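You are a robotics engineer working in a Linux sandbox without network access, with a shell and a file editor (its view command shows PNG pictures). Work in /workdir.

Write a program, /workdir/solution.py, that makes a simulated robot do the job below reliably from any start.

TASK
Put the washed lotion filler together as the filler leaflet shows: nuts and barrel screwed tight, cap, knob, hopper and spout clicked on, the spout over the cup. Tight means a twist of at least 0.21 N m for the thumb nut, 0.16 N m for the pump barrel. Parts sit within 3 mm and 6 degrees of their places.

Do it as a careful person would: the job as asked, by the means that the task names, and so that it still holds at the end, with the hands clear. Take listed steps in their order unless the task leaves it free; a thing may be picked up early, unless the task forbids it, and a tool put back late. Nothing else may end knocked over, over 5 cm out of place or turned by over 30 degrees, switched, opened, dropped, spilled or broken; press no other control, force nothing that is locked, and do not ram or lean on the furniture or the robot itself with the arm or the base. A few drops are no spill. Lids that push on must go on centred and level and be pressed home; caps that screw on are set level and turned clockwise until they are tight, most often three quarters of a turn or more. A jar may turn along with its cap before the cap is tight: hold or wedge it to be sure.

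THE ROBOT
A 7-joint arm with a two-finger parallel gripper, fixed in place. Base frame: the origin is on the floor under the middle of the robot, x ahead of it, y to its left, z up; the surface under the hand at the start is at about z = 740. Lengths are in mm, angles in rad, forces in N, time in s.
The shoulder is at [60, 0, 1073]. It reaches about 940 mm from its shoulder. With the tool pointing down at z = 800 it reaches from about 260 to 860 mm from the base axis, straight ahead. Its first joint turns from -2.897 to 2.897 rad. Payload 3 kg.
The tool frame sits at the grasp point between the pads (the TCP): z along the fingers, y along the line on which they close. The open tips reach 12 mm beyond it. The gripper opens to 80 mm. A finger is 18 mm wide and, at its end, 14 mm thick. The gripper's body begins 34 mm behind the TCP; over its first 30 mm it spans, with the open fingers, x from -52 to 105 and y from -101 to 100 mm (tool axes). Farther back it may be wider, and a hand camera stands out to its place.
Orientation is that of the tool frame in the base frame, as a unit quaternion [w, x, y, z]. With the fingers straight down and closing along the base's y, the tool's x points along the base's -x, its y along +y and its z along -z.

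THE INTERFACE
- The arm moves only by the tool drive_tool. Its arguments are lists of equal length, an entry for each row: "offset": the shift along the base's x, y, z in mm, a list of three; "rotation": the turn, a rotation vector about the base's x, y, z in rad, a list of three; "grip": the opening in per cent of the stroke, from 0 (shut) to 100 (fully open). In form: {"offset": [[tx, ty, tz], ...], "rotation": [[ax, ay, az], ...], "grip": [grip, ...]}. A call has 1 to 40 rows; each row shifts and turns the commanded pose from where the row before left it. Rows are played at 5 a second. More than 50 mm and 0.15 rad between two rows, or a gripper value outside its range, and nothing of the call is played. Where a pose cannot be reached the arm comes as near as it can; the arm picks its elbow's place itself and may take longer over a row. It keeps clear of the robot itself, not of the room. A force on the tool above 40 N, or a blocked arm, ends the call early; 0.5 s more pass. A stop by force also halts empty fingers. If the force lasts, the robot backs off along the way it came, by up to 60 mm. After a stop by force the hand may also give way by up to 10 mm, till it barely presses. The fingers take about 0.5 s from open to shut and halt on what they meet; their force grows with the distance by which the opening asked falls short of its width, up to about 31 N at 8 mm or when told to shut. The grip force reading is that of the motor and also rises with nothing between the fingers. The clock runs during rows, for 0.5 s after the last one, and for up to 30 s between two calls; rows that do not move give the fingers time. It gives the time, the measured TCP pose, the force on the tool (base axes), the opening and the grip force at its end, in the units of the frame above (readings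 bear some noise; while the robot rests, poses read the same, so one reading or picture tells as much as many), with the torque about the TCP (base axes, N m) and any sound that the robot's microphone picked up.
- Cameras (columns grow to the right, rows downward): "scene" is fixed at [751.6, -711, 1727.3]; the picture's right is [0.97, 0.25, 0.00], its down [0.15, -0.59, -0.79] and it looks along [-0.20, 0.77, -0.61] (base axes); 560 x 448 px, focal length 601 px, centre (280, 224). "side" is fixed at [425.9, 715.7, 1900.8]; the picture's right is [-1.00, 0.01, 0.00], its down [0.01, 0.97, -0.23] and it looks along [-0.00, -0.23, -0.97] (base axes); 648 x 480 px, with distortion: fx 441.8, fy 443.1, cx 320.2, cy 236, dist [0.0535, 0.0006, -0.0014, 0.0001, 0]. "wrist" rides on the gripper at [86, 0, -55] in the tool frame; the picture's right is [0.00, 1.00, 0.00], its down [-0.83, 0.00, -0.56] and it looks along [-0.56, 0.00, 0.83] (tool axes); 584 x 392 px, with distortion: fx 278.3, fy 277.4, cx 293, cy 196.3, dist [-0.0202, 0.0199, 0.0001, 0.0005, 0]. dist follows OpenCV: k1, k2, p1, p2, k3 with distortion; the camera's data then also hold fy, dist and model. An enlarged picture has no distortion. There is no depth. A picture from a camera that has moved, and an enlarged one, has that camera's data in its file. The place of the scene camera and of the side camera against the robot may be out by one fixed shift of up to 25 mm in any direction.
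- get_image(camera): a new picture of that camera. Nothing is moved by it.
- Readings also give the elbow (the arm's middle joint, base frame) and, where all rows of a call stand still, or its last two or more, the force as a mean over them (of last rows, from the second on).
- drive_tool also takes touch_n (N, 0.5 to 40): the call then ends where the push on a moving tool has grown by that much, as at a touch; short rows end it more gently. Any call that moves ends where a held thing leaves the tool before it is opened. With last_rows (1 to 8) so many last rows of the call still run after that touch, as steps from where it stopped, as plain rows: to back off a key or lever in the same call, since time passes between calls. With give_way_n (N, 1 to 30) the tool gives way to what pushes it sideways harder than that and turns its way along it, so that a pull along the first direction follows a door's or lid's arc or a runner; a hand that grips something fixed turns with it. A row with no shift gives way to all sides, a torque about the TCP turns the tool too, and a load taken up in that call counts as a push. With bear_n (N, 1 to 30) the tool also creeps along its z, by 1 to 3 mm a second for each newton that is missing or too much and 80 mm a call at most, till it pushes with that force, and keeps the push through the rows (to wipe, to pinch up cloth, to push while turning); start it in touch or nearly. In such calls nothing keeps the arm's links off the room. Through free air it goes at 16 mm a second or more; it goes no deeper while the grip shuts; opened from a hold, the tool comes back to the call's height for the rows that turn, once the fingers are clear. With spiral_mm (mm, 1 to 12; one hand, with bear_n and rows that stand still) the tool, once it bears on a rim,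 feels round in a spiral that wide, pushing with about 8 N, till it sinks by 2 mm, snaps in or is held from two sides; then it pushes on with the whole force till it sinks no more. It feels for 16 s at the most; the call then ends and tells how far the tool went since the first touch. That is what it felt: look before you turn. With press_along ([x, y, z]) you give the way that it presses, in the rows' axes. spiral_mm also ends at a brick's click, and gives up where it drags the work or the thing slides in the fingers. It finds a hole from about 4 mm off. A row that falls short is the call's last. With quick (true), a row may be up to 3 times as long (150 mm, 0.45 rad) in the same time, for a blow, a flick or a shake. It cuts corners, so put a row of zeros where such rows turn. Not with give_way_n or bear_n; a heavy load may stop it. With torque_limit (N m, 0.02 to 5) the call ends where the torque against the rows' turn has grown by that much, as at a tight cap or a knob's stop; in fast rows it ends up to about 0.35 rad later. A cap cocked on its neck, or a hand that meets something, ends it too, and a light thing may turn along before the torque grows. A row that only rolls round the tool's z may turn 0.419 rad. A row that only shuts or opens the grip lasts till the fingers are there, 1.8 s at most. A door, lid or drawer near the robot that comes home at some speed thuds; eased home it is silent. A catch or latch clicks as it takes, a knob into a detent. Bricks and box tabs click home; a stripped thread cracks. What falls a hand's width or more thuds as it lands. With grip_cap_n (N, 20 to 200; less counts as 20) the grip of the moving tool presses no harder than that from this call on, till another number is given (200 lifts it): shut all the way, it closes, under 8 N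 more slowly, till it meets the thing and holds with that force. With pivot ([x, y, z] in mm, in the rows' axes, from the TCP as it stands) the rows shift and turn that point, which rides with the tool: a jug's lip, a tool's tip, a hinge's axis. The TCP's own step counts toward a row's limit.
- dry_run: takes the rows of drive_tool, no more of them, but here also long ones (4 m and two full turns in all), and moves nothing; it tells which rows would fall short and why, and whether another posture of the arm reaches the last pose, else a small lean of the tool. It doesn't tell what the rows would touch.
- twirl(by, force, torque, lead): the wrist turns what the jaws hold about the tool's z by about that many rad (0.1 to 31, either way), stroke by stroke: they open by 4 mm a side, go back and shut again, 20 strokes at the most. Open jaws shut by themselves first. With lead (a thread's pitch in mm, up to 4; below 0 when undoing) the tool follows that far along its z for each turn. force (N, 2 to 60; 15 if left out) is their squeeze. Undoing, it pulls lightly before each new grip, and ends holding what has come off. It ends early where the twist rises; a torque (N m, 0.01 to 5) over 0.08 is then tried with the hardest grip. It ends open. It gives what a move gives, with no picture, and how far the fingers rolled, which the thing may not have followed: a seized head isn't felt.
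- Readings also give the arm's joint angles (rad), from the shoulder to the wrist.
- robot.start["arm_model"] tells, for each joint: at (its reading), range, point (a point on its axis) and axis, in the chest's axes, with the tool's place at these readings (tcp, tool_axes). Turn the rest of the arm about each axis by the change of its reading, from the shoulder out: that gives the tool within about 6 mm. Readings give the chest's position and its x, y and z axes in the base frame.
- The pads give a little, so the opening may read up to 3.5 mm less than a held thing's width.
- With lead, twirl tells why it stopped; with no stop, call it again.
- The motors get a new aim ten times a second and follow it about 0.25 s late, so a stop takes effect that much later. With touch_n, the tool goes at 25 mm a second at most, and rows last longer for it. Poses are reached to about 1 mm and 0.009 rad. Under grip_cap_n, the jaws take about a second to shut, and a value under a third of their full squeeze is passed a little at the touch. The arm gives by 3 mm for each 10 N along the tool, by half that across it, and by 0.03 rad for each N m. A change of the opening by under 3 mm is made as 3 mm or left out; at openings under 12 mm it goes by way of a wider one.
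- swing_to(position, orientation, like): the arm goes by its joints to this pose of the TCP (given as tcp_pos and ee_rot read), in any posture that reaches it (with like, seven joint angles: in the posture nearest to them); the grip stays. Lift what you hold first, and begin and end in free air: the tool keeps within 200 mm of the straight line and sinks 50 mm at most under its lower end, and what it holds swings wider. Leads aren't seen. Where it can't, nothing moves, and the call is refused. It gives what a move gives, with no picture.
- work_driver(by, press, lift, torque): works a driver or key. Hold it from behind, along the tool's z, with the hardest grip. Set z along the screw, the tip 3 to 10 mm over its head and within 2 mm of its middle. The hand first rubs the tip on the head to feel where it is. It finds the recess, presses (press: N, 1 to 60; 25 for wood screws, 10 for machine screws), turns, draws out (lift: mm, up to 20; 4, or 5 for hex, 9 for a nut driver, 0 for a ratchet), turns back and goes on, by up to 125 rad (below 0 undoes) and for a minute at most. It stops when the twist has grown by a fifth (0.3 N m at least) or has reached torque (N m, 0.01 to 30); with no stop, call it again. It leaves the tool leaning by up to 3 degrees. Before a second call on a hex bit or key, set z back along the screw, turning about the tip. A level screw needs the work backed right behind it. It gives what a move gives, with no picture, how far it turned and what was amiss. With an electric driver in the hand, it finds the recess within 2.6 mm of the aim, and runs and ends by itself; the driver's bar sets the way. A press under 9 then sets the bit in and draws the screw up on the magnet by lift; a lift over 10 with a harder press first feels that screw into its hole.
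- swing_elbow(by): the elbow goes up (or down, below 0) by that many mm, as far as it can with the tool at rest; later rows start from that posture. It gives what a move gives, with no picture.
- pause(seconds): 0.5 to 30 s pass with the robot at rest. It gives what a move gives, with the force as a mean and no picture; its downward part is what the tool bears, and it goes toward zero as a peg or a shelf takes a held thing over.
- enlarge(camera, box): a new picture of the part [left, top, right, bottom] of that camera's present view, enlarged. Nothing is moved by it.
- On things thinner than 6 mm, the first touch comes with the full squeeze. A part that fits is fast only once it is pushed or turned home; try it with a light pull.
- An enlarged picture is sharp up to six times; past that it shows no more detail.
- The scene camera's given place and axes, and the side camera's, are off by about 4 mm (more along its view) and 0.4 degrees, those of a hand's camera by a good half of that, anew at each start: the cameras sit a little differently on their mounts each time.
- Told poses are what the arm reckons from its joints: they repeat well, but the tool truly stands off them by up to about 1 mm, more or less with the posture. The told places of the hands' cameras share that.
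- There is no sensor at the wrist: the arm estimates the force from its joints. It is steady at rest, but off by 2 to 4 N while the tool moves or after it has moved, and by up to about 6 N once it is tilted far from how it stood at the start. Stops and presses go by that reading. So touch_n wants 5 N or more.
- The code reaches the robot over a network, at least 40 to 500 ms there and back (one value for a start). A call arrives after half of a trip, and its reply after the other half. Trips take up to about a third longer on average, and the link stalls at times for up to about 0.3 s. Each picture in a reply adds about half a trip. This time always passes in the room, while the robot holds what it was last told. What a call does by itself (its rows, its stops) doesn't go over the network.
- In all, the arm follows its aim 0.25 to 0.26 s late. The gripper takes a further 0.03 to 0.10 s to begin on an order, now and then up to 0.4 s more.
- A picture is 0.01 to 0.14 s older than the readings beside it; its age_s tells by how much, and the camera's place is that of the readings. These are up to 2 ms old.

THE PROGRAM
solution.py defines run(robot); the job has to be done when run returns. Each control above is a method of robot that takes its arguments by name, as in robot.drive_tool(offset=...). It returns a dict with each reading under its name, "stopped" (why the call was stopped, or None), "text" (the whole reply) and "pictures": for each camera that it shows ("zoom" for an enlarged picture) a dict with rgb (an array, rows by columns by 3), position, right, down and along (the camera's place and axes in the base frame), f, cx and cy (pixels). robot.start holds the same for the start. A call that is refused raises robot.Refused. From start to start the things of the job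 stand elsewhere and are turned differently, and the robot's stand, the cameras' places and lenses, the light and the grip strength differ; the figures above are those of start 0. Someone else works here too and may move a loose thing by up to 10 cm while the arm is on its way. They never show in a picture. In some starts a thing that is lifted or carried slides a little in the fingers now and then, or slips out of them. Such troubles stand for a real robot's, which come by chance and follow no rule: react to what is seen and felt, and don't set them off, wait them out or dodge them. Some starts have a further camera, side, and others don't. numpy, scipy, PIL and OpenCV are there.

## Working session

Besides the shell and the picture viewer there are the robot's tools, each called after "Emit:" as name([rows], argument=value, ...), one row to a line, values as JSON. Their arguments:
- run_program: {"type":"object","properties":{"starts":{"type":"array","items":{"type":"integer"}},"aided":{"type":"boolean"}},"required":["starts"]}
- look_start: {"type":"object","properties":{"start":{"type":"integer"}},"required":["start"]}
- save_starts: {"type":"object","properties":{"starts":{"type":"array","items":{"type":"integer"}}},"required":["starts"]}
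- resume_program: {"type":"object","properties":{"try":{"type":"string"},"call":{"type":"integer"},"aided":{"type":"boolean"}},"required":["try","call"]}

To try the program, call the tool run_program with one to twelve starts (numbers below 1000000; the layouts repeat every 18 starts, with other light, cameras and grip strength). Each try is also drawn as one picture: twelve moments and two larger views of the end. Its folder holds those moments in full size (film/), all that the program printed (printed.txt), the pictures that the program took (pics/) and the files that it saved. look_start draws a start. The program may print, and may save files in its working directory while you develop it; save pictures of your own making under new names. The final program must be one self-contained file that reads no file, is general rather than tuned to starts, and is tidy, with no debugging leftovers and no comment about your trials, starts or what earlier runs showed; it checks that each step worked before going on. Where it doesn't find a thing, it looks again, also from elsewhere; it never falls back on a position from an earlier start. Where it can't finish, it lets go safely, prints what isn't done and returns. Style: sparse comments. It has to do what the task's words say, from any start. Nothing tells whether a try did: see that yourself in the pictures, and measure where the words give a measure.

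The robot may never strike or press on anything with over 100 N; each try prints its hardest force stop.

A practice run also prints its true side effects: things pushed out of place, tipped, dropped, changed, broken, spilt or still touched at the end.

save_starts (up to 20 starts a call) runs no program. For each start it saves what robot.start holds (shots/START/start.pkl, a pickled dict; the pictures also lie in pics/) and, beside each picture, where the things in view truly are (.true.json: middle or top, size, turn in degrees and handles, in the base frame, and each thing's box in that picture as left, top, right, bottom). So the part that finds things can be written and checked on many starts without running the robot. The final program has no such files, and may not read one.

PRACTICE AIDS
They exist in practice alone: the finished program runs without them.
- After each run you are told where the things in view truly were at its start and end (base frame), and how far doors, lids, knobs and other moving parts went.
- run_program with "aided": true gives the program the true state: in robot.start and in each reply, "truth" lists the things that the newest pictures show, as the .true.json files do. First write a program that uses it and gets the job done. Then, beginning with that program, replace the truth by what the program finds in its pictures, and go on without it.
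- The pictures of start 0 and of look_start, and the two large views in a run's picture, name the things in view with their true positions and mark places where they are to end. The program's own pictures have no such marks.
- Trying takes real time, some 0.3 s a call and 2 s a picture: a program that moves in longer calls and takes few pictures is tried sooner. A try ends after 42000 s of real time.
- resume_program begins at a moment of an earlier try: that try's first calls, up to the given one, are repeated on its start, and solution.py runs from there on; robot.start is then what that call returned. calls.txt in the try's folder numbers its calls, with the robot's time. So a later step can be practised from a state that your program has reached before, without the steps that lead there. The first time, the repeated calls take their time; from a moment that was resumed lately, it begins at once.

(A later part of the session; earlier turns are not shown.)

Emit:
run_program(starts=[257,258,259,260,261,262,263,264,265,266,268,269], aided=true)

```text
start 257: the program ran to its end; ended at 1695 s after 744 calls; force stops 0; side effects: none; picture: runs/078_start257/film.png
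truly, at the start (base frame, mm): filler base middle [567.0, 162.0, 777.0], turned -95.0 degrees; valve block middle [669.0, 482.0, 759.0], turned -85.0 degrees; check valve middle [436.0, 553.0, 759.0], turned -100.0 degrees; check valve middle [437.0, 498.0, 759.0], turned -85.0 degrees; gasket middle [514.0, 470.0, 755.0], turned -85.0 degrees; port cover middle [591.0, 476.0, 766.0], turned -85.0 degrees; piston middle [563.0, -148.0, 812.0], turned -90.0 degrees; dose collar middle [579.0, -202.0, 753.0], turned 3.0 degrees; drip cup middle [453.0, -56.0, 756.0], turned -90.0 degrees; hopper lid middle [535.0, -36.0, 760.0], turned -50.0 degrees; thumb nut middle [443.0, 430.0, 753.0], turned -85.0 degrees; thumb nut middle [430.0, 216.0, 748.0], turned 104.0 degrees; pump barrel middle [666.0, -177.0, 764.0], turned -160.0 degrees; barrel cap middle [453.0, -198.0, 754.0], turned 52.0 degrees; plunger knob middle [523.0, -230.0, 758.0], turned -1.0 degrees; spout middle [660.0, -294.0, 755.0], turned -107.0 degrees
truly, at the end (base frame, mm): filler base middle [567.0, 162.0, 777.0], turned -95.0 degrees; valve block middle [606.0, 158.0, 765.0], turned -95.0 degrees; check valve middle [602.0, 103.0, 777.0], turned -127.0 degrees; check valve middle [611.0, 214.0, 777.0], turned -107.0 degrees; gasket middle [607.0, 159.0, 781.0], turned -95.0 degrees; port cover middle [606.0, 159.0, 796.0], turned -95.0 degrees; piston middle [606.0, 159.0, 872.0], turned -68.0 degrees; dose collar middle [606.0, 159.0, 902.0], turned 28.0 degrees; drip cup middle [527.0, 111.0, 762.0], turned -69.0 degrees; hopper lid middle [611.0, 214.0, 911.0], turned 4.0 degrees; thumb nut middle [598.0, 59.0, 801.0], turned 154.0 degrees; thumb nut middle [616.0, 258.0, 801.0],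 turned 79.0 degrees; pump barrel middle [606.0, 159.0, 841.0], turned -100.0 degrees; barrel cap middle [606.0, 159.0, 885.0], turned 102.0 degrees; plunger knob middle [606.0, 159.0, 939.0], turned 29.0 degrees; spout middle [567.0, 106.0, 827.0], turned -94.0 degrees
end 744 calls 1695 s, cpu 71

start 258: the program ran to its end; ended at 2282 s after 894 calls; force stops 0; side effects: none; picture: runs/078_start258/film.png
truly, at the start (base frame, mm): filler base middle [511.0, 204.0, 777.0], turned 37.0 degrees; valve block middle [678.0, 540.0, 759.0], turned -83.0 degrees; check valve middle [440.0, 586.0, 759.0], turned -179.0 degrees; check valve middle [425.0, 530.0, 759.0], turned 165.0 degrees; gasket middle [523.0, 522.0, 755.0], turned -83.0 degrees; port cover middle [601.0, 531.0, 766.0], turned -83.0 degrees; piston middle [563.0, -98.0, 812.0], turned -90.0 degrees; dose collar middle [586.0, -215.0, 753.0], turned 38.0 degrees; drip cup middle [453.0, -6.0, 756.0], turned -90.0 degrees; hopper lid middle [558.0, -6.0, 760.0], turned -90.0 degrees; thumb nut middle [454.0, 479.0, 753.0], turned -83.0 degrees; thumb nut middle [470.0, 390.0, 753.0], turned 103.0 degrees; pump barrel middle [641.0, -89.0, 764.0], turned 36.0 degrees; barrel cap middle [453.0, -98.0, 754.0], turned -90.0 degrees; plunger knob middle [456.0, -229.0, 758.0], turned -91.0 degrees; spout middle [627.0, -161.0, 754.0], turned -180.0 degrees
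truly, at the end (base frame, mm): filler base middle [510.0, 204.0, 777.0], turned 37.0 degrees; valve block middle [486.0, 236.0, 765.0], turned 37.0 degrees; check valve middle [443.0, 203.0, 777.0], turned 140.0 degrees; check valve middle [530.0, 269.0, 777.0], turned 141.0 degrees; gasket middle [485.0, 236.0, 781.0], turned -143.0 degrees; port cover middle [486.0, 235.0, 796.0], turned 37.0 degrees; piston middle [485.0, 235.0, 872.0], turned -52.0 degrees; dose collar middle [486.0, 235.0, 902.0], turned -20.0 degrees; drip cup middle [576.0, 210.0, 762.0], turned -153.0 degrees; hopper lid middle [443.0, 202.0, 911.0], turned -65.0 degrees; thumb nut middle [406.0, 176.0, 801.0], turned -142.0 degrees; thumb nut middle [565.0, 297.0, 801.0], turned 9.0 degrees; pump barrel middle [486.0, 235.0, 841.0], turned 83.0 degrees; barrel cap middle [486.0, 235.0, 885.0], turned -67.0 degrees; plunger knob middle [485.0, 235.0, 939.0], turned -39.0 degrees; spout middle [551.0, 241.0, 827.0], turned 38.0 degrees
[369] barrel: the barrel is not where it was
[450] barrel: the cover is not where it was
end 894 calls 2282 s, cpu 145

start 259: the program ran to its end; ended at 2153 s after 928 calls; force stops 0; side effects: none; picture: runs/078_start259/film.png
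truly, at the start (base frame, mm): filler base middle [369.0, 516.0, 777.0], turned -52.0 degrees; valve block middle [214.0, 801.0, 759.0], turned -50.0 degrees; check valve middle [-3.0, 738.0, 759.0], turned -51.0 degrees; check valve middle [1.0, 665.0, 759.0], turned -109.0 degrees; gasket middle [95.0, 699.0, 755.0], turned -50.0 degrees; port cover middle [155.0, 750.0, 766.0], turned -50.0 degrees; piston middle [589.0, 274.0, 812.0], turned -47.0 degrees; dose collar middle [627.0, 183.0, 753.0], turned -47.0 degrees; drip cup middle [454.0, 260.0, 756.0], turned -132.0 degrees; hopper lid middle [522.0, 337.0, 760.0], turned -47.0 degrees; thumb nut middle [61.0, 626.0, 753.0], turned -50.0 degrees; thumb nut middle [181.0, 498.0, 748.0], turned 104.0 degrees; pump barrel middle [644.0, 327.0, 764.0], turned 72.0 degrees; barrel cap middle [509.0, 198.0, 754.0], turned -47.0 degrees; plunger knob middle [611.0, 133.0, 758.0], turned -67.0 degrees; spout middle [689.0, 217.0, 754.0], turned -169.0 degrees
truly, at the end (base frame, mm): filler base middle [369.0, 516.0, 777.0], turned -52.0 degrees; valve block middle [400.0, 541.0, 765.0], turned -52.0 degrees; check valve middle [366.0, 585.0, 777.0], turned -78.0 degrees; check valve middle [434.0, 498.0, 777.0], turned -139.0 degrees; gasket middle [400.0, 541.0, 781.0], turned -52.0 degrees; port cover middle [400.0, 541.0, 796.0], turned -52.0 degrees; piston middle [400.0, 541.0, 872.0], turned -18.0 degrees; dose collar middle [400.0, 540.0, 902.0], turned -103.0 degrees; drip cup middle [374.0, 452.0, 762.0], turned -116.0 degrees; hopper lid middle [367.0, 584.0, 911.0], turned -106.0 degrees; thumb nut middle [461.0, 462.0, 801.0], turned -113.0 degrees; thumb nut middle [339.0, 620.0, 801.0],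 turned 72.0 degrees; pump barrel middle [400.0, 541.0, 841.0], turned 173.0 degrees; barrel cap middle [400.0, 541.0, 885.0], turned -3.0 degrees; plunger knob middle [400.0, 541.0, 939.0], turned -32.0 degrees; spout middle [407.0, 476.0, 827.0], turned -52.0 degrees
[44] block: the block slipped out of the fingers
[204] gasket: the gasket does not sit in its place
[362] nut 2: the nut 2 is not where it was
end 928 calls 2153 s, cpu 108

start 260: the program ran to its end; ended at 1788 s after 795 calls; force stops 0; side effects: none; picture: runs/078_start260/film.png
truly, at the start (base frame, mm): filler base middle [325.0, 470.0, 777.0], turned 65.0 degrees; valve block middle [237.0, 801.0, 759.0], turned -49.0 degrees; check valve middle [-2.0, 725.0, 759.0], turned -49.0 degrees; check valve middle [17.0, 667.0, 759.0], turned 25.0 degrees; gasket middle [120.0, 699.0, 755.0], turned -49.0 degrees; port cover middle [179.0, 750.0, 766.0], turned -49.0 degrees; piston middle [573.0, 293.0, 812.0], turned -45.0 degrees; dose collar middle [601.0, 158.0, 753.0], turned 119.0 degrees; drip cup middle [440.0, 262.0, 756.0], turned 45.0 degrees; hopper lid middle [518.0, 371.0, 760.0], turned 42.0 degrees; thumb nut middle [70.0, 640.0, 753.0], turned 107.0 degrees; thumb nut middle [255.0, 609.0, 751.0], turned -172.0 degrees; pump barrel middle [626.0, 351.0, 764.0], turned 86.0 degrees; barrel cap middle [496.0, 216.0, 754.0], turned -45.0 degrees; plunger knob middle [539.0, 174.0, 758.0], turned 45.0 degrees; spout middle [653.0, 265.0, 754.0], turned 27.0 degrees
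truly, at the end (base frame, mm): filler base middle [324.0, 470.0, 777.0], turned 65.0 degrees; valve block middle [287.0, 486.0, 765.0], turned 65.0 degrees; check valve middle [311.0, 536.0, 777.0], turned -83.0 degrees; check valve middle [264.0, 436.0, 777.0], turned -11.0 degrees; gasket middle [287.0, 487.0, 781.0], turned -115.0 degrees; port cover middle [288.0, 486.0, 796.0], turned 65.0 degrees; piston middle [288.0, 486.0, 872.0], turned -14.0 degrees; dose collar middle [288.0, 486.0, 902.0], turned -162.0 degrees; drip cup middle [378.0, 504.0, 762.0], turned -18.0 degrees; hopper lid middle [265.0, 436.0, 911.0], turned 63.0 degrees; thumb nut middle [245.0, 396.0, 801.0], turned 56.0 degrees; thumb nut middle [330.0, 577.0, 801.0], turned 94.0 degrees; pump barrel middle [288.0, 486.0, 841.0], turned -24.0 degrees; barrel cap middle [288.0, 486.0, 885.0], turned -6.0 degrees; plunger knob middle [288.0, 486.0, 939.0], turned 95.0 degrees; spout middle [342.0, 521.0, 827.0], turned 65.0 degrees
[531] cup: the cup is not where it was
end 795 calls 1788 s, cpu 102

start 261: the program ran to its end; ended at 3277 s after 1259 calls; force stops 4, the hardest at 40 N; side effects: none; picture: runs/078_start261/film.png
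truly, at the start (base frame, mm): filler base middle [381.0, 485.0, 777.0], turned -135.0 degrees; valve block middle [243.0, 850.0, 759.0], turned -42.0 degrees; check valve middle [19.0, 752.0, 759.0], turned 72.0 degrees; check valve middle [65.0, 701.0, 759.0], turned -42.0 degrees; gasket middle [139.0, 734.0, 755.0], turned -42.0 degrees; port cover middle [191.0, 792.0, 766.0], turned -42.0 degrees; piston middle [604.0, 339.0, 812.0], turned -44.0 degrees; dose collar middle [631.0, 268.0, 753.0], turned 35.0 degrees; drip cup middle [461.0, 324.0, 756.0], turned -44.0 degrees; hopper lid middle [559.0, 390.0, 760.0], turned -11.0 degrees; thumb nut middle [116.0, 656.0, 753.0], turned -42.0 degrees; thumb nut middle [322.0, 648.0, 748.0], turned 22.0 degrees; pump barrel middle [692.0, 361.0, 764.0], turned 46.0 degrees; barrel cap middle [527.0, 260.0, 754.0], turned -44.0 degrees; plunger knob middle [607.0, 177.0, 758.0], turned -24.0 degrees; spout middle [676.0, 300.0, 754.0], turned 137.0 degrees
truly, at the end (base frame, mm): filler base middle [380.0, 486.0, 777.0], turned -136.0 degrees; valve block middle [408.0, 458.0, 765.0], turned 44.0 degrees; check valve middle [369.0, 420.0, 777.0], turned 43.0 degrees; check valve middle [448.0, 495.0, 777.0], turned -96.0 degrees; gasket middle [409.0, 457.0, 781.0], turned -136.0 degrees; port cover middle [409.0, 459.0, 812.0], turned -136.0 degrees; piston middle [604.0, 339.0, 812.0], turned -44.0 degrees; dose collar middle [631.0, 268.0, 753.0], turned 35.0 degrees; hopper lid middle [559.0, 390.0, 760.0], turned -11.0 degrees; thumb nut middle [72.0, 702.0, 753.0], turned -47.0 degrees; thumb nut middle [480.0, 526.0, 806.0], turned 138.0 degrees; pump barrel middle [692.0, 361.0, 764.0], turned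 46.0 degrees; barrel cap middle [527.0, 260.0, 754.0], turned -44.0 degrees; plunger knob middle [607.0, 177.0, 758.0], turned -24.0 degrees; spout middle [676.0, 300.0, 754.0], turned 137.0 degrees; hopper middle [608.0, 474.0, 800.0], turned -44.0 degrees
[343] nut 2: the base is not where it was
[444] nut 2: the base is not where it was
[545] nut 2: the base is not where it was
[645] nut 2: the base is not where it was
[744] nut 2: the base is not where it was
[845] nut 2: the base is not where it was
[945] nut 2: the base is not where it was
[1045] nut 2: the base is not where it was
[1145] nut 2: the base is not where it was
[1246] nut 2: the base is not where it was
[1246] Stopped: gave up on the nut 2. Not done: nut 2, nut 1, barrel, piston, cap, collar, knob, cup, spout, hopper, lid.
end 1259 calls 3276 s, cpu 241

start 262: the program ran to its end; ended at 1747 s after 772 calls; force stops 0; side effects: none; picture: runs/078_start262/film.png
truly, at the start (base frame, mm): filler base middle [335.0, 491.0, 777.0], turned -51.0 degrees; valve block middle [186.0, 763.0, 759.0], turned -45.0 degrees; check valve middle [-71.0, 669.0, 759.0], turned -107.0 degrees; check valve middle [-1.0, 624.0, 759.0], turned -45.0 degrees; gasket middle [76.0, 653.0, 755.0], turned -45.0 degrees; port cover middle [131.0, 708.0, 766.0], turned -45.0 degrees; piston middle [541.0, 244.0, 812.0], turned -51.0 degrees; dose collar middle [543.0, 142.0, 753.0], turned 95.0 degrees; drip cup middle [384.0, 246.0, 756.0], turned 94.0 degrees; hopper lid middle [454.0, 322.0, 760.0], turned 91.0 degrees; thumb nut middle [47.0, 576.0, 753.0], turned -45.0 degrees; thumb nut middle [184.0, 421.0, 748.0], turned -91.0 degrees; pump barrel middle [599.0, 285.0, 764.0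], turned 82.0 degrees; barrel cap middle [456.0, 175.0, 754.0], turned -51.0 degrees; plunger knob middle [514.0, 103.0, 758.0], turned -51.0 degrees; spout middle [638.0, 202.0, 754.0], turned -171.0 degrees
truly, at the end (base frame, mm): filler base middle [335.0, 490.0, 777.0], turned -51.0 degrees; valve block middle [365.0, 515.0, 765.0], turned -52.0 degrees; check valve middle [331.0, 558.0, 777.0], turned -145.0 degrees; check valve middle [400.0, 472.0, 777.0], turned -77.0 degrees; gasket middle [366.0, 515.0, 781.0], turned -52.0 degrees; port cover middle [366.0, 514.0, 796.0], turned -52.0 degrees; piston middle [366.0, 515.0, 872.0], turned -26.0 degrees; dose collar middle [365.0, 515.0, 902.0], turned 144.0 degrees; drip cup middle [342.0, 425.0, 762.0], turned 115.0 degrees; hopper lid middle [331.0, 558.0, 911.0], turned 163.0 degrees; thumb nut middle [304.0, 593.0, 801.0], turned -86.0 degrees; thumb nut middle [428.0, 437.0, 801.0], turned -109.0 degrees; pump barrel middle [366.0, 514.0, 841.0], turned -22.0 degrees; barrel cap middle [366.0, 514.0, 885.0], turned -12.0 degrees; plunger knob middle [366.0, 515.0, 939.0], turned -4.0 degrees; spout middle [373.0, 450.0, 827.0], turned -51.0 degrees
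end 772 calls 1747 s, cpu 84

start 263: the program ran to its end; ended at 2173 s after 840 calls; force stops 0; side effects: none; picture: runs/078_start263/film.png
truly, at the start (base frame, mm): filler base middle [597.0, 113.0, 777.0], turned -92.0 degrees; valve block middle [655.0, 406.0, 759.0], turned -90.0 degrees; check valve middle [407.0, 524.0, 759.0], turned -67.0 degrees; check valve middle [422.0, 472.0, 759.0], turned 3.0 degrees; gasket middle [499.0, 406.0, 755.0], turned -90.0 degrees; port cover middle [577.0, 406.0, 766.0], turned -90.0 degrees; piston middle [563.0, -198.0, 812.0], turned -90.0 degrees; dose collar middle [505.0, -277.0, 753.0], turned 114.0 degrees; drip cup middle [455.0, -208.0, 756.0], turned 87.0 degrees; hopper lid middle [536.0, -104.0, 760.0], turned 143.0 degrees; thumb nut middle [425.0, 372.0, 753.0], turned -90.0 degrees; thumb nut middle [425.0, 306.0, 753.0], turned -90.0 degrees; pump barrel middle [663.0, -198.0, 792.0], turned -90.0 degrees; barrel cap middle [575.0, -283.0, 754.0], turned -30.0 degrees; plunger knob middle [453.0, -329.0, 758.0], turned 103.0 degrees; spout middle [636.0, -316.0, 756.0], turned -58.0 degrees
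truly, at the end (base frame, mm): filler base middle [597.0, 113.0, 777.0], turned -92.0 degrees; valve block middle [636.0, 111.0, 765.0], turned 88.0 degrees; check valve middle [633.0, 56.0, 777.0], turned -98.0 degrees; check valve middle [638.0, 166.0, 777.0], turned -31.0 degrees; gasket middle [637.0, 111.0, 781.0], turned -92.0 degrees; port cover middle [636.0, 112.0, 796.0], turned -92.0 degrees; piston middle [635.0, 112.0, 872.0], turned -62.0 degrees; dose collar middle [636.0, 112.0, 902.0], turned 64.0 degrees; drip cup middle [559.0, 60.0, 762.0], turned 133.0 degrees; hopper lid middle [638.0, 166.0, 911.0], turned 71.0 degrees; thumb nut middle [632.0, 11.0, 801.0], turned 167.0 degrees; thumb nut middle [641.0, 211.0, 801.0], turned -116.0 degrees; pump barrel middle [636.0, 112.0, 841.0], turned -32.0 degrees; barrel cap middle [636.0, 112.0, 885.0], turned 31.0 degrees; plunger knob middle [636.0, 112.0, 939.0], turned 158.0 degrees; spout middle [599.0, 58.0, 827.0], turned -93.0 degrees
[67] valve 1: the valve 1 is not where it was
end 840 calls 2172 s, cpu 102

start 264: the program ran to its end; ended at 3659 s after 1271 calls; force stops 0; side effects: none; picture: runs/078_start264/film.png
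truly, at the start (base frame, mm): filler base middle [297.0, 454.0, 777.0], turned -44.0 degrees; valve block middle [210.0, 777.0, 759.0], turned -48.0 degrees; check valve middle [-28.0, 699.0, 759.0], turned -48.0 degrees; check valve middle [-3.0, 646.0, 759.0], turned 122.0 degrees; gasket middle [93.0, 673.0, 755.0], turned -48.0 degrees; port cover middle [152.0, 725.0, 766.0], turned -48.0 degrees; piston middle [556.0, 251.0, 812.0], turned -45.0 degrees; dose collar middle [628.0, 161.0, 753.0], turned 176.0 degrees; drip cup middle [425.0, 208.0, 756.0], turned 46.0 degrees; hopper lid middle [486.0, 275.0, 760.0], turned 50.0 degrees; thumb nut middle [31.0, 596.0, 753.0], turned 112.0 degrees; thumb nut middle [86.0, 522.0, 754.0], turned -152.0 degrees; pump barrel middle [592.0, 301.0, 764.0], turned -173.0 degrees; barrel cap middle [479.0, 173.0, 754.0], turned -45.0 degrees; plunger knob middle [559.0, 168.0, 758.0], turned 172.0 degrees; spout middle [671.0, 234.0, 778.0], turned -45.0 degrees
truly, at the end (base frame, mm): filler base middle [293.0, 452.0, 777.0], turned -42.0 degrees; valve block middle [320.0, 482.0, 765.0], turned 138.0 degrees; check valve middle [361.0, 445.0, 777.0], turned -59.0 degrees; check valve middle [280.0, 519.0, 777.0], turned 95.0 degrees; gasket middle [320.0, 481.0, 781.0], turned -42.0 degrees; port cover middle [320.0, 481.0, 796.0], turned -42.0 degrees; piston middle [556.0, 251.0, 812.0], turned -45.0 degrees; dose collar middle [628.0, 161.0, 753.0], turned 176.0 degrees; drip cup middle [425.0, 208.0, 756.0], turned 46.0 degrees; hopper lid middle [486.0, 275.0, 760.0], turned 50.0 degrees; thumb nut middle [245.0, 549.0, 806.0], turned 61.0 degrees; thumb nut middle [86.0, 522.0, 754.0], turned -152.0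 degrees; pump barrel middle [592.0, 301.0, 764.0], turned -173.0 degrees; barrel cap middle [479.0, 173.0, 754.0], turned -45.0 degrees; plunger knob middle [559.0, 168.0, 758.0], turned 172.0 degrees; spout middle [671.0, 233.0, 777.0], turned -42.0 degrees
[338] nut 2: the nut 2 is not where it was
[393] nut 2: the nut 2 is not to be seen
[506] nut 2: the nut 2 is not to be seen
[588] nut 2: the nut 2 is not to be seen
[722] nut 2: the nut 2 is not to be seen
[807] nut 2: the nut 2 is not to be seen
[904] nut 2: the nut 2 is not to be seen
[1019] nut 2: the nut 2 is not to be seen
[1152] nut 2: the nut 2 is not to be seen
[1268] nut 2: the nut 2 is not to be seen
[1268] Stopped: gave up on the nut 2. Not done: nut 2, nut 1, barrel, piston, cap, collar, knob, cup, spout, hopper, lid.
end 1271 calls 3659 s, cpu 1454

start 265: the program ran to its end; ended at 2313 s after 859 calls; force stops 0; side effects: none; picture: runs/078_start265/film.png
truly, at the start (base frame, mm): filler base middle [402.0, 551.0, 777.0], turned 133.0 degrees; valve block middle [207.0, 776.0, 759.0], turned -44.0 degrees; check valve middle [-12.0, 680.0, 759.0], turned -124.0 degrees; check valve middle [22.0, 635.0, 759.0], turned -44.0 degrees; gasket middle [98.0, 664.0, 755.0], turned -44.0 degrees; port cover middle [107.0, 767.0, 765.0], turned -46.0 degrees; piston middle [573.0, 293.0, 812.0], turned -45.0 degrees; dose collar middle [548.0, 144.0, 753.0], turned 28.0 degrees; drip cup middle [431.0, 281.0, 756.0], turned -45.0 degrees; hopper lid middle [505.0, 355.0, 760.0], turned -45.0 degrees; thumb nut middle [71.0, 587.0, 753.0], turned -44.0 degrees; thumb nut middle [208.0, 553.0, 751.0], turned -102.0 degrees; pump barrel middle [593.0, 345.0, 764.0], turned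 40.0 degrees; barrel cap middle [496.0, 216.0, 754.0], turned -45.0 degrees; plunger knob middle [696.0, 260.0, 758.0], turned 91.0 degrees; spout middle [659.0, 308.0, 754.0], turned -134.0 degrees
truly, at the end (base frame, mm): filler base middle [402.0, 550.0, 777.0], turned 133.0 degrees; valve block middle [373.0, 523.0, 765.0], turned -47.0 degrees; check valve middle [335.0, 563.0, 777.0], turned -145.0 degrees; check valve middle [410.0, 483.0, 777.0], turned -101.0 degrees; gasket middle [373.0, 523.0, 781.0], turned -47.0 degrees; port cover middle [372.0, 522.0, 796.0], turned 133.0 degrees; piston middle [372.0, 523.0, 872.0], turned -17.0 degrees; dose collar middle [372.0, 523.0, 902.0], turned 66.0 degrees; drip cup middle [390.0, 615.0, 762.0], turned -45.0 degrees; hopper lid middle [410.0, 483.0, 911.0], turned 78.0 degrees; thumb nut middle [441.0, 450.0, 801.0], turned -164.0 degrees; thumb nut middle [304.0, 596.0, 801.0], turned -172.0 degrees; pump barrel middle [372.0, 522.0, 841.0], turned -176.0 degrees; barrel cap middle [372.0, 522.0, 885.0], turned 37.0 degrees; plunger knob middle [372.0, 523.0, 939.0], turned 127.0 degrees; spout middle [360.0, 586.0, 827.0], turned 133.0 degrees
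[782] lid: the lid slipped out of the fingers
end 859 calls 2313 s, cpu 98

start 266: the program ran to its end; ended at 1835 s after 799 calls; force stops 0; side effects: none; picture: runs/078_start266/film.png
truly, at the start (base frame, mm): filler base middle [337.0, 481.0, 777.0], turned -46.0 degrees; valve block middle [171.0, 774.0, 759.0], turned -43.0 degrees; check valve middle [-59.0, 675.0, 759.0], turned -43.0 degrees; check valve middle [-1.0, 609.0, 759.0], turned -152.0 degrees; gasket middle [65.0, 660.0, 755.0], turned -43.0 degrees; port cover middle [118.0, 717.0, 766.0], turned -43.0 degrees; piston middle [548.0, 253.0, 812.0], turned -43.0 degrees; dose collar middle [568.0, 196.0, 753.0], turned 145.0 degrees; drip cup middle [401.0, 219.0, 756.0], turned -85.0 degrees; hopper lid middle [497.0, 336.0, 760.0], turned 140.0 degrees; thumb nut middle [32.0, 546.0, 754.0], turned -133.0 degrees; thumb nut middle [153.0, 444.0, 748.0], turned -137.0 degrees; pump barrel middle [639.0, 304.0, 764.0], turned -165.0 degrees; barrel cap middle [473.0, 173.0, 754.0], turned -43.0 degrees; plunger knob middle [540.0, 156.0, 758.0], turned 108.0 degrees; spout middle [663.0, 240.0, 778.0], turned -43.0 degrees
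truly, at the end (base frame, mm): filler base middle [337.0, 480.0, 777.0], turned -46.0 degrees; valve block middle [366.0, 509.0, 765.0], turned -46.0 degrees; check valve middle [328.0, 548.0, 777.0], turned -74.0 degrees; check valve middle [404.0, 469.0, 777.0], turned 171.0 degrees; gasket middle [367.0, 509.0, 781.0], turned -46.0 degrees; port cover middle [366.0, 508.0, 796.0], turned -46.0 degrees; piston middle [366.0, 508.0, 872.0], turned -18.0 degrees; dose collar middle [366.0, 508.0, 902.0], turned 101.0 degrees; drip cup middle [350.0, 417.0, 762.0], turned -62.0 degrees; hopper lid middle [328.0, 548.0, 911.0], turned 49.0 degrees; thumb nut middle [297.0, 580.0, 801.0], turned -121.0 degrees; thumb nut middle [436.0, 436.0, 801.0], turned 140.0 degrees; pump barrel middle [366.0, 508.0, 841.0], turned -8.0 degrees; barrel cap middle [366.0, 508.0, 885.0], turned 4.0 degrees; plunger knob middle [366.0, 508.0, 939.0], turned 143.0 degrees; spout middle [379.0, 444.0, 827.0], turned -46.0 degrees
[98] valve 2: the valve 2 is not where it was
end 799 calls 1835 s, cpu 84

start 268: the program ran to its end; ended at 1913 s after 772 calls; force stops 0; side effects: none; picture: runs/078_start268/film.png
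truly, at the start (base frame, mm): filler base middle [345.0, 492.0, 777.0], turned -55.0 degrees; valve block middle [156.0, 772.0, 759.0], turned -40.0 degrees; check valve middle [-68.0, 658.0, 759.0], turned -40.0 degrees; check valve middle [-2.0, 628.0, 759.0], turned -44.0 degrees; gasket middle [57.0, 652.0, 755.0], turned -40.0 degrees; port cover middle [106.0, 712.0, 766.0], turned -40.0 degrees; piston middle [538.0, 258.0, 812.0], turned -45.0 degrees; dose collar middle [514.0, 158.0, 753.0], turned 24.0 degrees; drip cup middle [395.0, 245.0, 756.0], turned -45.0 degrees; hopper lid middle [494.0, 333.0, 760.0], turned -144.0 degrees; thumb nut middle [36.0, 573.0, 753.0], turned -40.0 degrees; thumb nut middle [187.0, 439.0, 748.0], turned -176.0 degrees; pump barrel middle [595.0, 310.0, 764.0], turned -100.0 degrees; barrel cap middle [460.0, 180.0, 754.0], turned -45.0 degrees; plunger knob middle [536.0, 88.0, 758.0], turned 141.0 degrees; spout middle [641.0, 176.0, 752.0], turned -163.0 degrees
truly, at the end (base frame, mm): filler base middle [345.0, 491.0, 777.0], turned -55.0 degrees; valve block middle [378.0, 514.0, 765.0], turned -56.0 degrees; check valve middle [346.0, 560.0, 777.0], turned -77.0 degrees; check valve middle [409.0, 469.0, 777.0], turned -74.0 degrees; gasket middle [377.0, 514.0, 781.0], turned -55.0 degrees; port cover middle [378.0, 514.0, 796.0], turned -55.0 degrees; piston middle [378.0, 514.0, 872.0], turned -3.0 degrees; dose collar middle [378.0, 514.0, 902.0], turned -33.0 degrees; drip cup middle [348.0, 426.0, 762.0], turned -31.0 degrees; hopper lid middle [347.0, 558.0, 911.0], turned 126.0 degrees; thumb nut middle [321.0, 596.0, 801.0], turned -71.0 degrees; thumb nut middle [434.0, 432.0, 801.0], turned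 95.0 degrees; pump barrel middle [378.0, 514.0, 841.0], turned 155.0 degrees; barrel cap middle [378.0, 514.0, 885.0], turned -12.0 degrees; plunger knob middle [378.0, 514.0, 939.0], turned -166.0 degrees; spout middle [381.0, 449.0, 827.0], turned -55.0 degrees
end 772 calls 1913 s, cpu 77

start 269: the program ran to its end; ended at 2084 s after 925 calls; force stops 0; side effects: none; picture: runs/078_start269/film.png
truly, at the start (base frame, mm): filler base middle [306.0, 524.0, 777.0], turned -132.0 degrees; valve block middle [240.0, 812.0, 759.0], turned -57.0 degrees; check valve middle [-28.0, 768.0, 759.0], turned -23.0 degrees; check valve middle [28.0, 716.0, 759.0], turned -57.0 degrees; gasket middle [109.0, 728.0, 755.0], turned -57.0 degrees; port cover middle [174.0, 770.0, 766.0], turned -57.0 degrees; piston middle [538.0, 329.0, 812.0], turned -45.0 degrees; dose collar middle [564.0, 223.0, 753.0], turned -33.0 degrees; drip cup middle [395.0, 316.0, 756.0], turned -45.0 degrees; hopper lid middle [457.0, 371.0, 760.0], turned 127.0 degrees; thumb nut middle [65.0, 659.0, 753.0], turned -57.0 degrees; thumb nut middle [67.0, 606.0, 753.0], turned 31.0 degrees; pump barrel middle [615.0, 372.0, 764.0], turned -143.0 degrees; barrel cap middle [473.0, 238.0, 754.0], turned 24.0 degrees; plunger knob middle [525.0, 186.0, 758.0], turned -45.0 degrees; spout middle [687.0, 283.0, 752.0], turned -144.0 degrees
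truly, at the end (base frame, mm): filler base middle [309.0, 526.0, 777.0], turned -131.0 degrees; valve block middle [339.0, 500.0, 765.0], turned 49.0 degrees; check valve middle [303.0, 459.0, 777.0], turned -60.0 degrees; check valve middle [375.0, 542.0, 777.0], turned -81.0 degrees; gasket middle [339.0, 499.0, 781.0], turned -131.0 degrees; port cover middle [339.0, 499.0, 796.0], turned -131.0 degrees; piston middle [339.0, 500.0, 872.0], turned -16.0 degrees; dose collar middle [339.0, 500.0, 902.0], turned 4.0 degrees; drip cup middle [246.0, 508.0, 762.0], turned -119.0 degrees; hopper lid middle [375.0, 541.0, 911.0], turned -63.0 degrees; thumb nut middle [404.0, 576.0, 801.0], turned -105.0 degrees; thumb nut middle [274.0, 424.0, 801.0], turned 24.0 degrees; pump barrel middle [339.0, 499.0, 841.0], turned -66.0 degrees; barrel cap middle [339.0, 499.0, 885.0], turned 70.0 degrees; plunger knob middle [339.0, 500.0, 939.0], turned -11.0 degrees; spout middle [277.0, 480.0, 827.0], turned -131.0 degrees
[76] block: the base is not where it was
[615] knob: the knob is not where it was
end 925 calls 2084 s, cpu 123
```

```bash
cd /workdir; for d in runs/078_*; do echo $d; awk '/== mark nut 2/{f=1} /plan nut 2/{f=0} (f&&/confirm cover|flat gap/)||/wriggle|spiral_mm|!!|passed its limit/' $d/log.txt | cut -c1-150; done
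```

```text
runs/078_start257
[244 479s]   confirm cover [ 0.1  -0.26 -1.83] [ 0.07 -0.35 -0.18] score 0.84 seen 0.78
runs/078_start258
[141 296s]   wriggle sank 0.1 [-2.59 -0.06 10.5 ]
[142 301s]    > drive_tool {'bear_n': 9, 'spiral_mm': 3} | ft_force: [0.4, 0.5, 0.3] mean force: [-0.91, -0.23, 6.74] opening: 49.7 the tool went sinc
[226 539s]   confirm cover [-0.19 -1.23 -0.78] [-0.04 -0.2   0.  ] score 0.76 seen 0.79
[369 1121s] !! barrel: the barrel is not where it was
[450 1302s] !! barrel: the cover is not where it was
runs/078_start259
[44 97s] !! block: the block slipped out of the fingers
[135 274s]    > drive_tool {'bear_n': 9, 'spiral_mm': 3} | ft_force: [2.5, 0.8, -0.6] mean force: [-0.01, -1.21, 4.91] opening: 10.9 the tool went sin
[204 394s] !! gasket: the gasket does not sit in its place
[355 734s]   confirm cover [-0.4   0.04  0.06] [-0.05  0.13  0.15] score 0.90 seen 0.77
[362 752s] !! nut 2: the nut 2 is not where it was
runs/078_start260
[55 107s]   wriggle sank 0.0 [-5.05 -9.26  9.35]
[56 112s]    > drive_tool {'bear_n': 9, 'spiral_mm': 3} | ft_force: [-1.3, 0.8, -3.0] mean force: [0.55, 4.11, 3.51] opening: 50.0 the tool went since
[224 450s]   confirm cover [-0.32  0.1   0.15] [ 0.14 -0.03  0.06] score 0.87 seen 0.78
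[531 1330s] !! cup: the cup is not where it was
runs/078_start261
[36 93s] !! replan block 0.21 -> 0.00
[295 722s]   confirm cover [-0.44  0.41  0.51] [-0.95  0.92 -0.08] score 0.40 seen 0.73
[295 722s]   confirm cover [-0.44  0.41  0.51] [-0.95  0.92 -0.08] score 0.40 seen 0.73
[297 733s]   flat gap 17.6 [ 0.2 -0.4 -0.5]
[298 739s]   wriggle sank 0.0 [-0.54  0.26  7.76]
[299 741s]   flat gap 17.7 [ 1.6 -0.6  2.3]
[300 748s]   wriggle sank 0.2 [0.29 0.74 9.71]
[301 749s]   flat gap 17.7 [ 1.7 -1.3  2.7]
[302 756s]   wriggle sank 0.2 [ 0.   -1.47 11.11]
[303 758s]   flat gap 17.7 [ 2.5 -1.9  3.9]
[304 764s]   wriggle sank 0.3 [ 0.34 -0.69 14.14]
[305 766s]   flat gap 17.6 [2.3 1.3 4.4]
[306 772s]   wriggle sank 0.2 [ 3.16  0.44 10.7 ]
[314 785s]   confirm cover [-0.36  0.33  0.72] [-0.61  1.18 -0.22] score 0.41 seen 0.73
[314 785s]   confirm cover [-0.36  0.33  0.72] [-0.61  1.18 -0.22] score 0.41 seen 0.73
[316 796s]   flat gap 17.6 [1.1 0.9 1.7]
[317 803s]   wriggle sank 0.4 [1.91 1.97 8.49]
[318 804s]   flat gap 17.6 [ 2.2 -1.1  1. ]
[319 811s]   wriggle sank 0.4 [ 2.21  2.75 11.71]
[320 813s]   flat gap 17.4 [1.8 1.3 3.5]
[321 819s]   wriggle sank 0.2 [-0.64  1.4  11.34]
[322 821s]   flat gap 17.4 [1.8 0.5 2.3]
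[323 828s]   wriggle sank 0.2 [0.45 3.71 9.88]
[324 829s]   flat gap 17.3 [3.2 2.5 0.7]
[325 836s]   wriggle sank 0.1 [0.89 0.91 9.94]
[343 872s] !! nut 2: the base is not where it was
[398 1004s]   wriggle sank 0.2 [-1.75 -1.21 10.32]
[400 1012s]   wriggle sank 0.1 [ 3.08  0.4  10.74]
[402 1020s]   wriggle sank 0.2 [ 1.35 -0.55 11.15]
[404 1029s]   wriggle sank 0.2 [ 4.36  1.11 12.11]
[406 1037s]   wriggle sank 0.2 [ 3.9   3.26 11.86]
[417 1067s]   wriggle sank 0.3 [-0.51  0.79  8.85]
[419 1076s]   wriggle sank 0.2 [ 1.28  1.78 10.17]
[421 1084s]   wriggle sank 0.2 [1.12 0.41 8.81]
[423 1092s]   wriggle sank 0.1 [-0.41 -0.5  10.97]
[425 1101s]   wriggle sank 0.1 [-0.25 -0.97 11.47]
[444 1138s] !! nut 2: the base is not where it was
[499 1270s]   wriggle sank 0.1 [ 1.23 -0.13  9.3 ]
[501 1278s]   wriggle sank 0.2 [-0.24 -0.49 11.16]
[503 1286s]   wriggle sank 0.1 [ 1.85  0.47 11.06]
[505 1295s]   wriggle sank 0.5 [-0.05 -2.64 12.58]
[507 1303s]   wriggle sank 0.1 [-0.39  1.58 11.61]
[519 1335s]   wriggle sank 0.1 [ 1.55 -0.62  9.15]
[521 1343s]   wriggle sank 0.2 [ 0.44 -0.36 10.36]
[523 1351s]   wriggle sank 0.1 [ 0.07 -0.03 11.3 ]
[525 1360s]   wriggle sank 0.2 [-0.89 -0.91 11.14]
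[527 1368s]   wriggle sank 0.5 [ 2.16  1.69 10.29]
[545 1405s] !! nut 2: the base is not where it was
[600 1538s]   wriggle sank 0.2 [-1.62  1.9   6.68]
[602 1546s]   wriggle sank 0.1 [-1.67 -0.51 10.12]
[604 1554s]   wriggle sank 0.3 [0.64 0.3  9.81]
[606 1563s]   wriggle sank 0.2 [ 3.08  0.33 12.01]
[608 1566s]    > drive_tool {} | ft_force: [1.7, 0.5, 1.9] opening: 0.0 stopped in row 6: the force on the tool passed its limit at 40 N (the readings
[608 1566s]   wriggle sank -0.1 [1.7 0.5 1.9]
[619 1597s]   wriggle sank 0.0 [-0.67 -1.   10.19]
[621 1605s]   wriggle sank 0.1 [ 1.01  0.08 10.1 ]
[623 1613s]   wriggle sank 0.1 [ 2.69 -0.35  9.63]
[625 1622s]   wriggle sank 0.2 [ 0.67 -0.91  9.17]
[627 1630s]   wriggle sank 0.1 [-0.32 -1.42 11.37]
[645 1667s] !! nut 2: the base is not where it was
[699 1797s]   wriggle sank 0.0 [ 3.42 -0.28  7.46]
[701 1806s]   wriggle sank 0.2 [-0.1   0.68  8.41]
[703 1814s]   wriggle sank 0.3 [ 1.13 -0.37 10.18]
[705 1822s]   wriggle sank 0.1 [ 0.29 -0.38  9.71]
[707 1831s]   wriggle sank 0.1 [0.19 0.65 9.49]
[718 1861s]   wriggle sank 0.4 [1.73 1.15 7.38]
[720 1869s]   wriggle sank -0.1 [ 1.87 -0.9   9.3 ]
[722 1877s]   wriggle sank 0.1 [-0.59  2.46  9.6 ]
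[724 1886s]   wriggle sank 0.3 [-0.08  1.01 10.67]
[726 1892s]    > drive_tool {} | ft_force: [1.7, -1.1, 0.3] opening: 0.0 stopped in row 17: the force on the tool passed its limit at 40 N (the readin
[726 1892s]   wriggle sank -0.1 [ 1.7 -1.1  0.3]
[744 1927s] !! nut 2: the base is not where it was
[799 2059s]   wriggle sank 0.1 [-1.95 -0.48 11.07]
[801 2067s]   wriggle sank 0.4 [-0.66 -0.7   9.92]
[803 2076s]   wriggle sank 0.4 [ 0.08 -0.51 10.21]
[805 2084s]   wriggle sank 0.0 [ 0.57 -1.02 10.39]
[807 2092s]   wriggle sank 0.1 [-0.9  -1.4  10.75]
[818 2123s]   wriggle sank 0.2 [ 0.9   0.83 10.02]
[820 2131s]   wriggle sank 0.2 [-1.05  0.78  9.65]
[822 2139s]   wriggle sank 0.1 [ 1.36 -1.29 10.39]
[824 2147s]   wriggle sank 0.2 [ 0.9  -2.16 12.03]
[826 2156s]   wriggle sank 0.2 [ 0.6   0.67 10.74]
[845 2194s] !! nut 2: the base is not where it was
[899 2325s]   wriggle sank 0.0 [ 1.24 -0.1   8.38]
[901 2333s]   wriggle sank 0.1 [-0.12 -1.48 11.19]
[903 2341s]   wriggle sank 0.1 [-0.56 -0.09  9.81]
[905 2350s]   wriggle sank 0.1 [-0.83 -0.03  9.87]
[907 2358s]   wriggle sank 0.1 [0.5  1.73 8.88]
[918 2388s]   wriggle sank 0.0 [-1.31 -0.51 10.21]
[920 2396s]   wriggle sank 0.1 [-0.97  0.02  9.57]
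[922 2405s]   wriggle sank 0.1 [0.1  0.19 8.95]
[924 2413s]   wriggle sank 0.0 [ 0.17 -1.86 11.79]
[926 2421s]   wriggle sank 0.4 [ 0.57  1.11 11.98]
[945 2458s] !! nut 2: the base is not where it was
[999 2587s]   wriggle sank 0.2 [ 0.15 -2.12  7.15]
[1001 2595s]   wriggle sank 0.1 [-0.2   0.75 10.86]
[1003 2604s]   wriggle sank 0.2 [ 0.75 -0.22 10.11]
[1005 2612s]   wriggle sank 0.3 [-0.73  0.2  10.03]
[1007 2620s]   wriggle sank 0.1 [0.43 2.02 9.62]
[1018 2651s]   wriggle sank 0.3 [0.12 0.7  6.62]
[1020 2654s]    > drive_tool {} | ft_force: [1.7, -0.5, -1.2] opening: 0.0 stopped in row 7: the force on the tool passed its limit at 40 N (the readi
[1020 2654s]   wriggle sank 0.1 [ 1.7 -0.5 -1.2]
[1022 2663s]   wriggle sank 0.2 [ 1.25 -1.86  9.8 ]
[1024 2671s]   wriggle sank 0.1 [-1.07  0.99 10.77]
[1026 2675s]    > drive_tool {} | ft_force: [1.5, -0.5, -2.3] opening: 0.0 stopped in row 5: the force on the tool passed its limit at 40 N (the readi
[1026 2675s]   wriggle sank 0.0 [ 1.5 -0.5 -2.3]
[1045 2713s] !! nut 2: the base is not where it was
[1100 2846s]   wriggle sank 0.4 [ 2.5  -0.66  8.23]
[1102 2854s]   wriggle sank 0.2 [ 1.16 -1.18  8.73]
[1104 2862s]   wriggle sank 0.3 [ 1.06 -0.15  9.36]
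[1106 2870s]   wriggle sank 0.1 [-0.35 -0.83  9.89]
[1108 2879s]   wriggle sank 0.2 [0.01 1.83 9.01]
[1119 2909s]   wriggle sank 0.0 [-1.81  0.07  7.02]
[1121 2917s]   wriggle sank 0.5 [0.17 1.8  8.87]
[1123 2925s]   wriggle sank 0.1 [-0.75  1.08 10.22]
[1125 2934s]   wriggle sank 0.3 [ 0.3   0.09 10.53]
[1127 2942s]   wriggle sank 0.0 [-0.29  0.8   9.88]
[1145 2979s] !! nut 2: the base is not where it was
[1200 3111s]   wriggle sank 0.0 [-0.72 -0.95  9.56]
[1202 3120s]   wriggle sank 0.1 [ 0.77 -1.13  9.33]
[1204 3128s]   wriggle sank 0.2 [1.63 0.04 9.93]
[1206 3136s]   wriggle sank 0.2 [ 0.92 -2.51 10.31]
[1208 3145s]   wriggle sank 0.1 [ 0.57 -0.82 11.48]
[1219 3174s]   wriggle sank 0.3 [-0.66  1.73  7.19]
[1221 3183s]   wriggle sank 0.2 [-0.39  1.34  9.29]
[1223 3191s]   wriggle sank 0.2 [ 0.04  1.53 11.45]
[1225 3199s]   wriggle sank 0.2 [ 0.47 -0.65 11.19]
[1227 3208s]   wriggle sank 0.0 [-1.81 -1.36  9.73]
[1246 3246s] !! nut 2: the base is not where it was
[1246 3246s] !! Stopped: gave up on the nut 2. Not done: nut 2, nut 1, barrel, piston, cap, collar, knob, cup, spout, hopper, lid.
runs/078_start262
[245 492s]   confirm cover [ 0.29 -0.81 -1.62] [ 0.05 -0.28 -0.07] score 0.87 seen 0.78
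runs/078_start263
[67 156s] !! valve 1: the valve 1 is not where it was
[250 502s]    > drive_tool {'bear_n': 9, 'spiral_mm': 3} | ft_force: [-1.3, 2.1, 0.3] mean force: [-2.58, 0.99, 4.4] opening: 29.0 the tool went since
[285 643s]   confirm cover [-0.11 -0.52 -0.97] [ 0.28 -0.31 -0.05] score 0.82 seen 0.79
[665 1813s] !! replan spout 0.54 -> 0.00
runs/078_start264
[54 121s]   wriggle sank -0.1 [ 1.34 -8.2  10.19]
[55 132s]    > drive_tool {'bear_n': 9, 'spiral_mm': 3} | ft_force: [-5.7, 4.2, 1.2] mean force: [-5.08, 2.95, -0.41] opening: 50.1 the tool went sinc
[209 412s] !! replan nut 1 0.62 -> 0.03
[237 470s]    > drive_tool {'bear_n': 9, 'spiral_mm': 3} | ft_force: [2.0, 1.0, -0.3] mean force: [8.88, -0.58, 2.26] opening: 28.6 the tool went sinc
[240 478s]    > drive_tool {'bear_n': 9, 'spiral_mm': 3} | ft_force: [1.5, 0.3, 0.0] mean force: [7.24, -1.14, 4.79] opening: 28.6 the tool went since
[258 512s]    > drive_tool {'bear_n': 9, 'spiral_mm': 3} | ft_force: [0.9, 1.5, 2.8] mean force: [8.99, -0.33, 3.77] opening: 28.6 the tool went since
[260 518s]    > drive_tool {'bear_n': 9, 'spiral_mm': 3} | ft_force: [0.7, 1.5, 2.1] mean force: [6.52, -0.11, 7.41] opening: 28.6 the tool went since
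[277 542s]    > drive_tool {'bear_n': 9, 'spiral_mm': 3} | ft_force: [2.5, -0.7, 2.2] mean force: [6.62, -0.49, 5.17] opening: 28.6 the tool went sinc
[317 682s]   confirm cover [0.26 0.49 2.38] [ 0.61 -0.71 -0.18] score 0.54 seen 0.77
[317 682s]   confirm cover [0.26 0.49 2.38] [ 0.61 -0.71 -0.18] score 0.54 seen 0.77
[322 701s] !! replan nut 2 0.53 -> 0.00
[327 712s] !! replan nut 2 0.00 -> 0.00
[333 728s] !! replan nut 2 0.51 -> 0.00
[338 743s] !! nut 2: the nut 2 is not where it was
[393 871s] !! nut 2: the nut 2 is not to be seen
[506 1192s] !! nut 2: the nut 2 is not to be seen
[588 1437s] !! nut 2: the nut 2 is not to be seen
[722 1877s] !! nut 2: the nut 2 is not to be seen
[807 2161s] !! nut 2: the nut 2 is not to be seen
[904 2449s] !! nut 2: the nut 2 is not to be seen
[1019 2841s] !! nut 2: the nut 2 is not to be seen
[1152 3297s] !! nut 2: the nut 2 is not to be seen
[1268 3652s] !! nut 2: the nut 2 is not to be seen
[1268 3652s] !! Stopped: gave up on the nut 2. Not done: nut 2, nut 1, barrel, piston, cap, collar, knob, cup, spout, hopper, lid.
runs/078_start265
[237 592s]   confirm cover [ 0.25 -0.16 -0.23] [-0.02  0.21  0.07] score 0.92 seen 0.77
[260 645s]    > drive_tool {'bear_n': 9, 'spiral_mm': 3} | ft_force: [-1.4, 0.5, 4.1] mean force: [-5.48, 5.22, 6.57] opening: 29.0 the tool went sinc
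[782 2146s] !! lid: the lid slipped out of the fingers
runs/078_start266
[98 170s] !! valve 2: the valve 2 is not where it was
[288 575s]   confirm cover [-0.68 -0.36  0.14] [-0.32  0.26  0.02] score 0.81 seen 0.76
runs/078_start268
[236 504s]   confirm cover [ 0.94 -0.49  1.02] [-0.24  0.18  0.3 ] score 0.81 seen 0.79
[648 1689s] !! replan spout 0.17 -> 0.02
runs/078_start269
[59 117s]   wriggle sank 4.8 [-2.53 -2.99 -3.27]
[61 125s]   wriggle sank 0.0 [-2.76 -7.25  7.87]
[62 134s]    > drive_tool {'bear_n': 9, 'spiral_mm': 3} | ft_force: [-3.4, -2.8, -3.1] mean force: [-3.61, -3.94, -0.62] opening: 49.9 the tool went s
[64 142s]   wriggle sank 0.1 [-2.51 -1.97  7.98]
[65 158s]    > drive_tool {'bear_n': 9, 'spiral_mm': 3} | ft_force: [7.1, -6.9, 5.8] mean force: [-2.88, -2.58, 2.7] opening: 49.9 the tool went since
[76 173s] !! block: the base is not where it was
[322 660s]   confirm cover [0.19 0.   0.63] [ 0.04 -0.01  0.11] score 0.87 seen 0.72
[615 1513s] !! knob: the knob is not where it was
```

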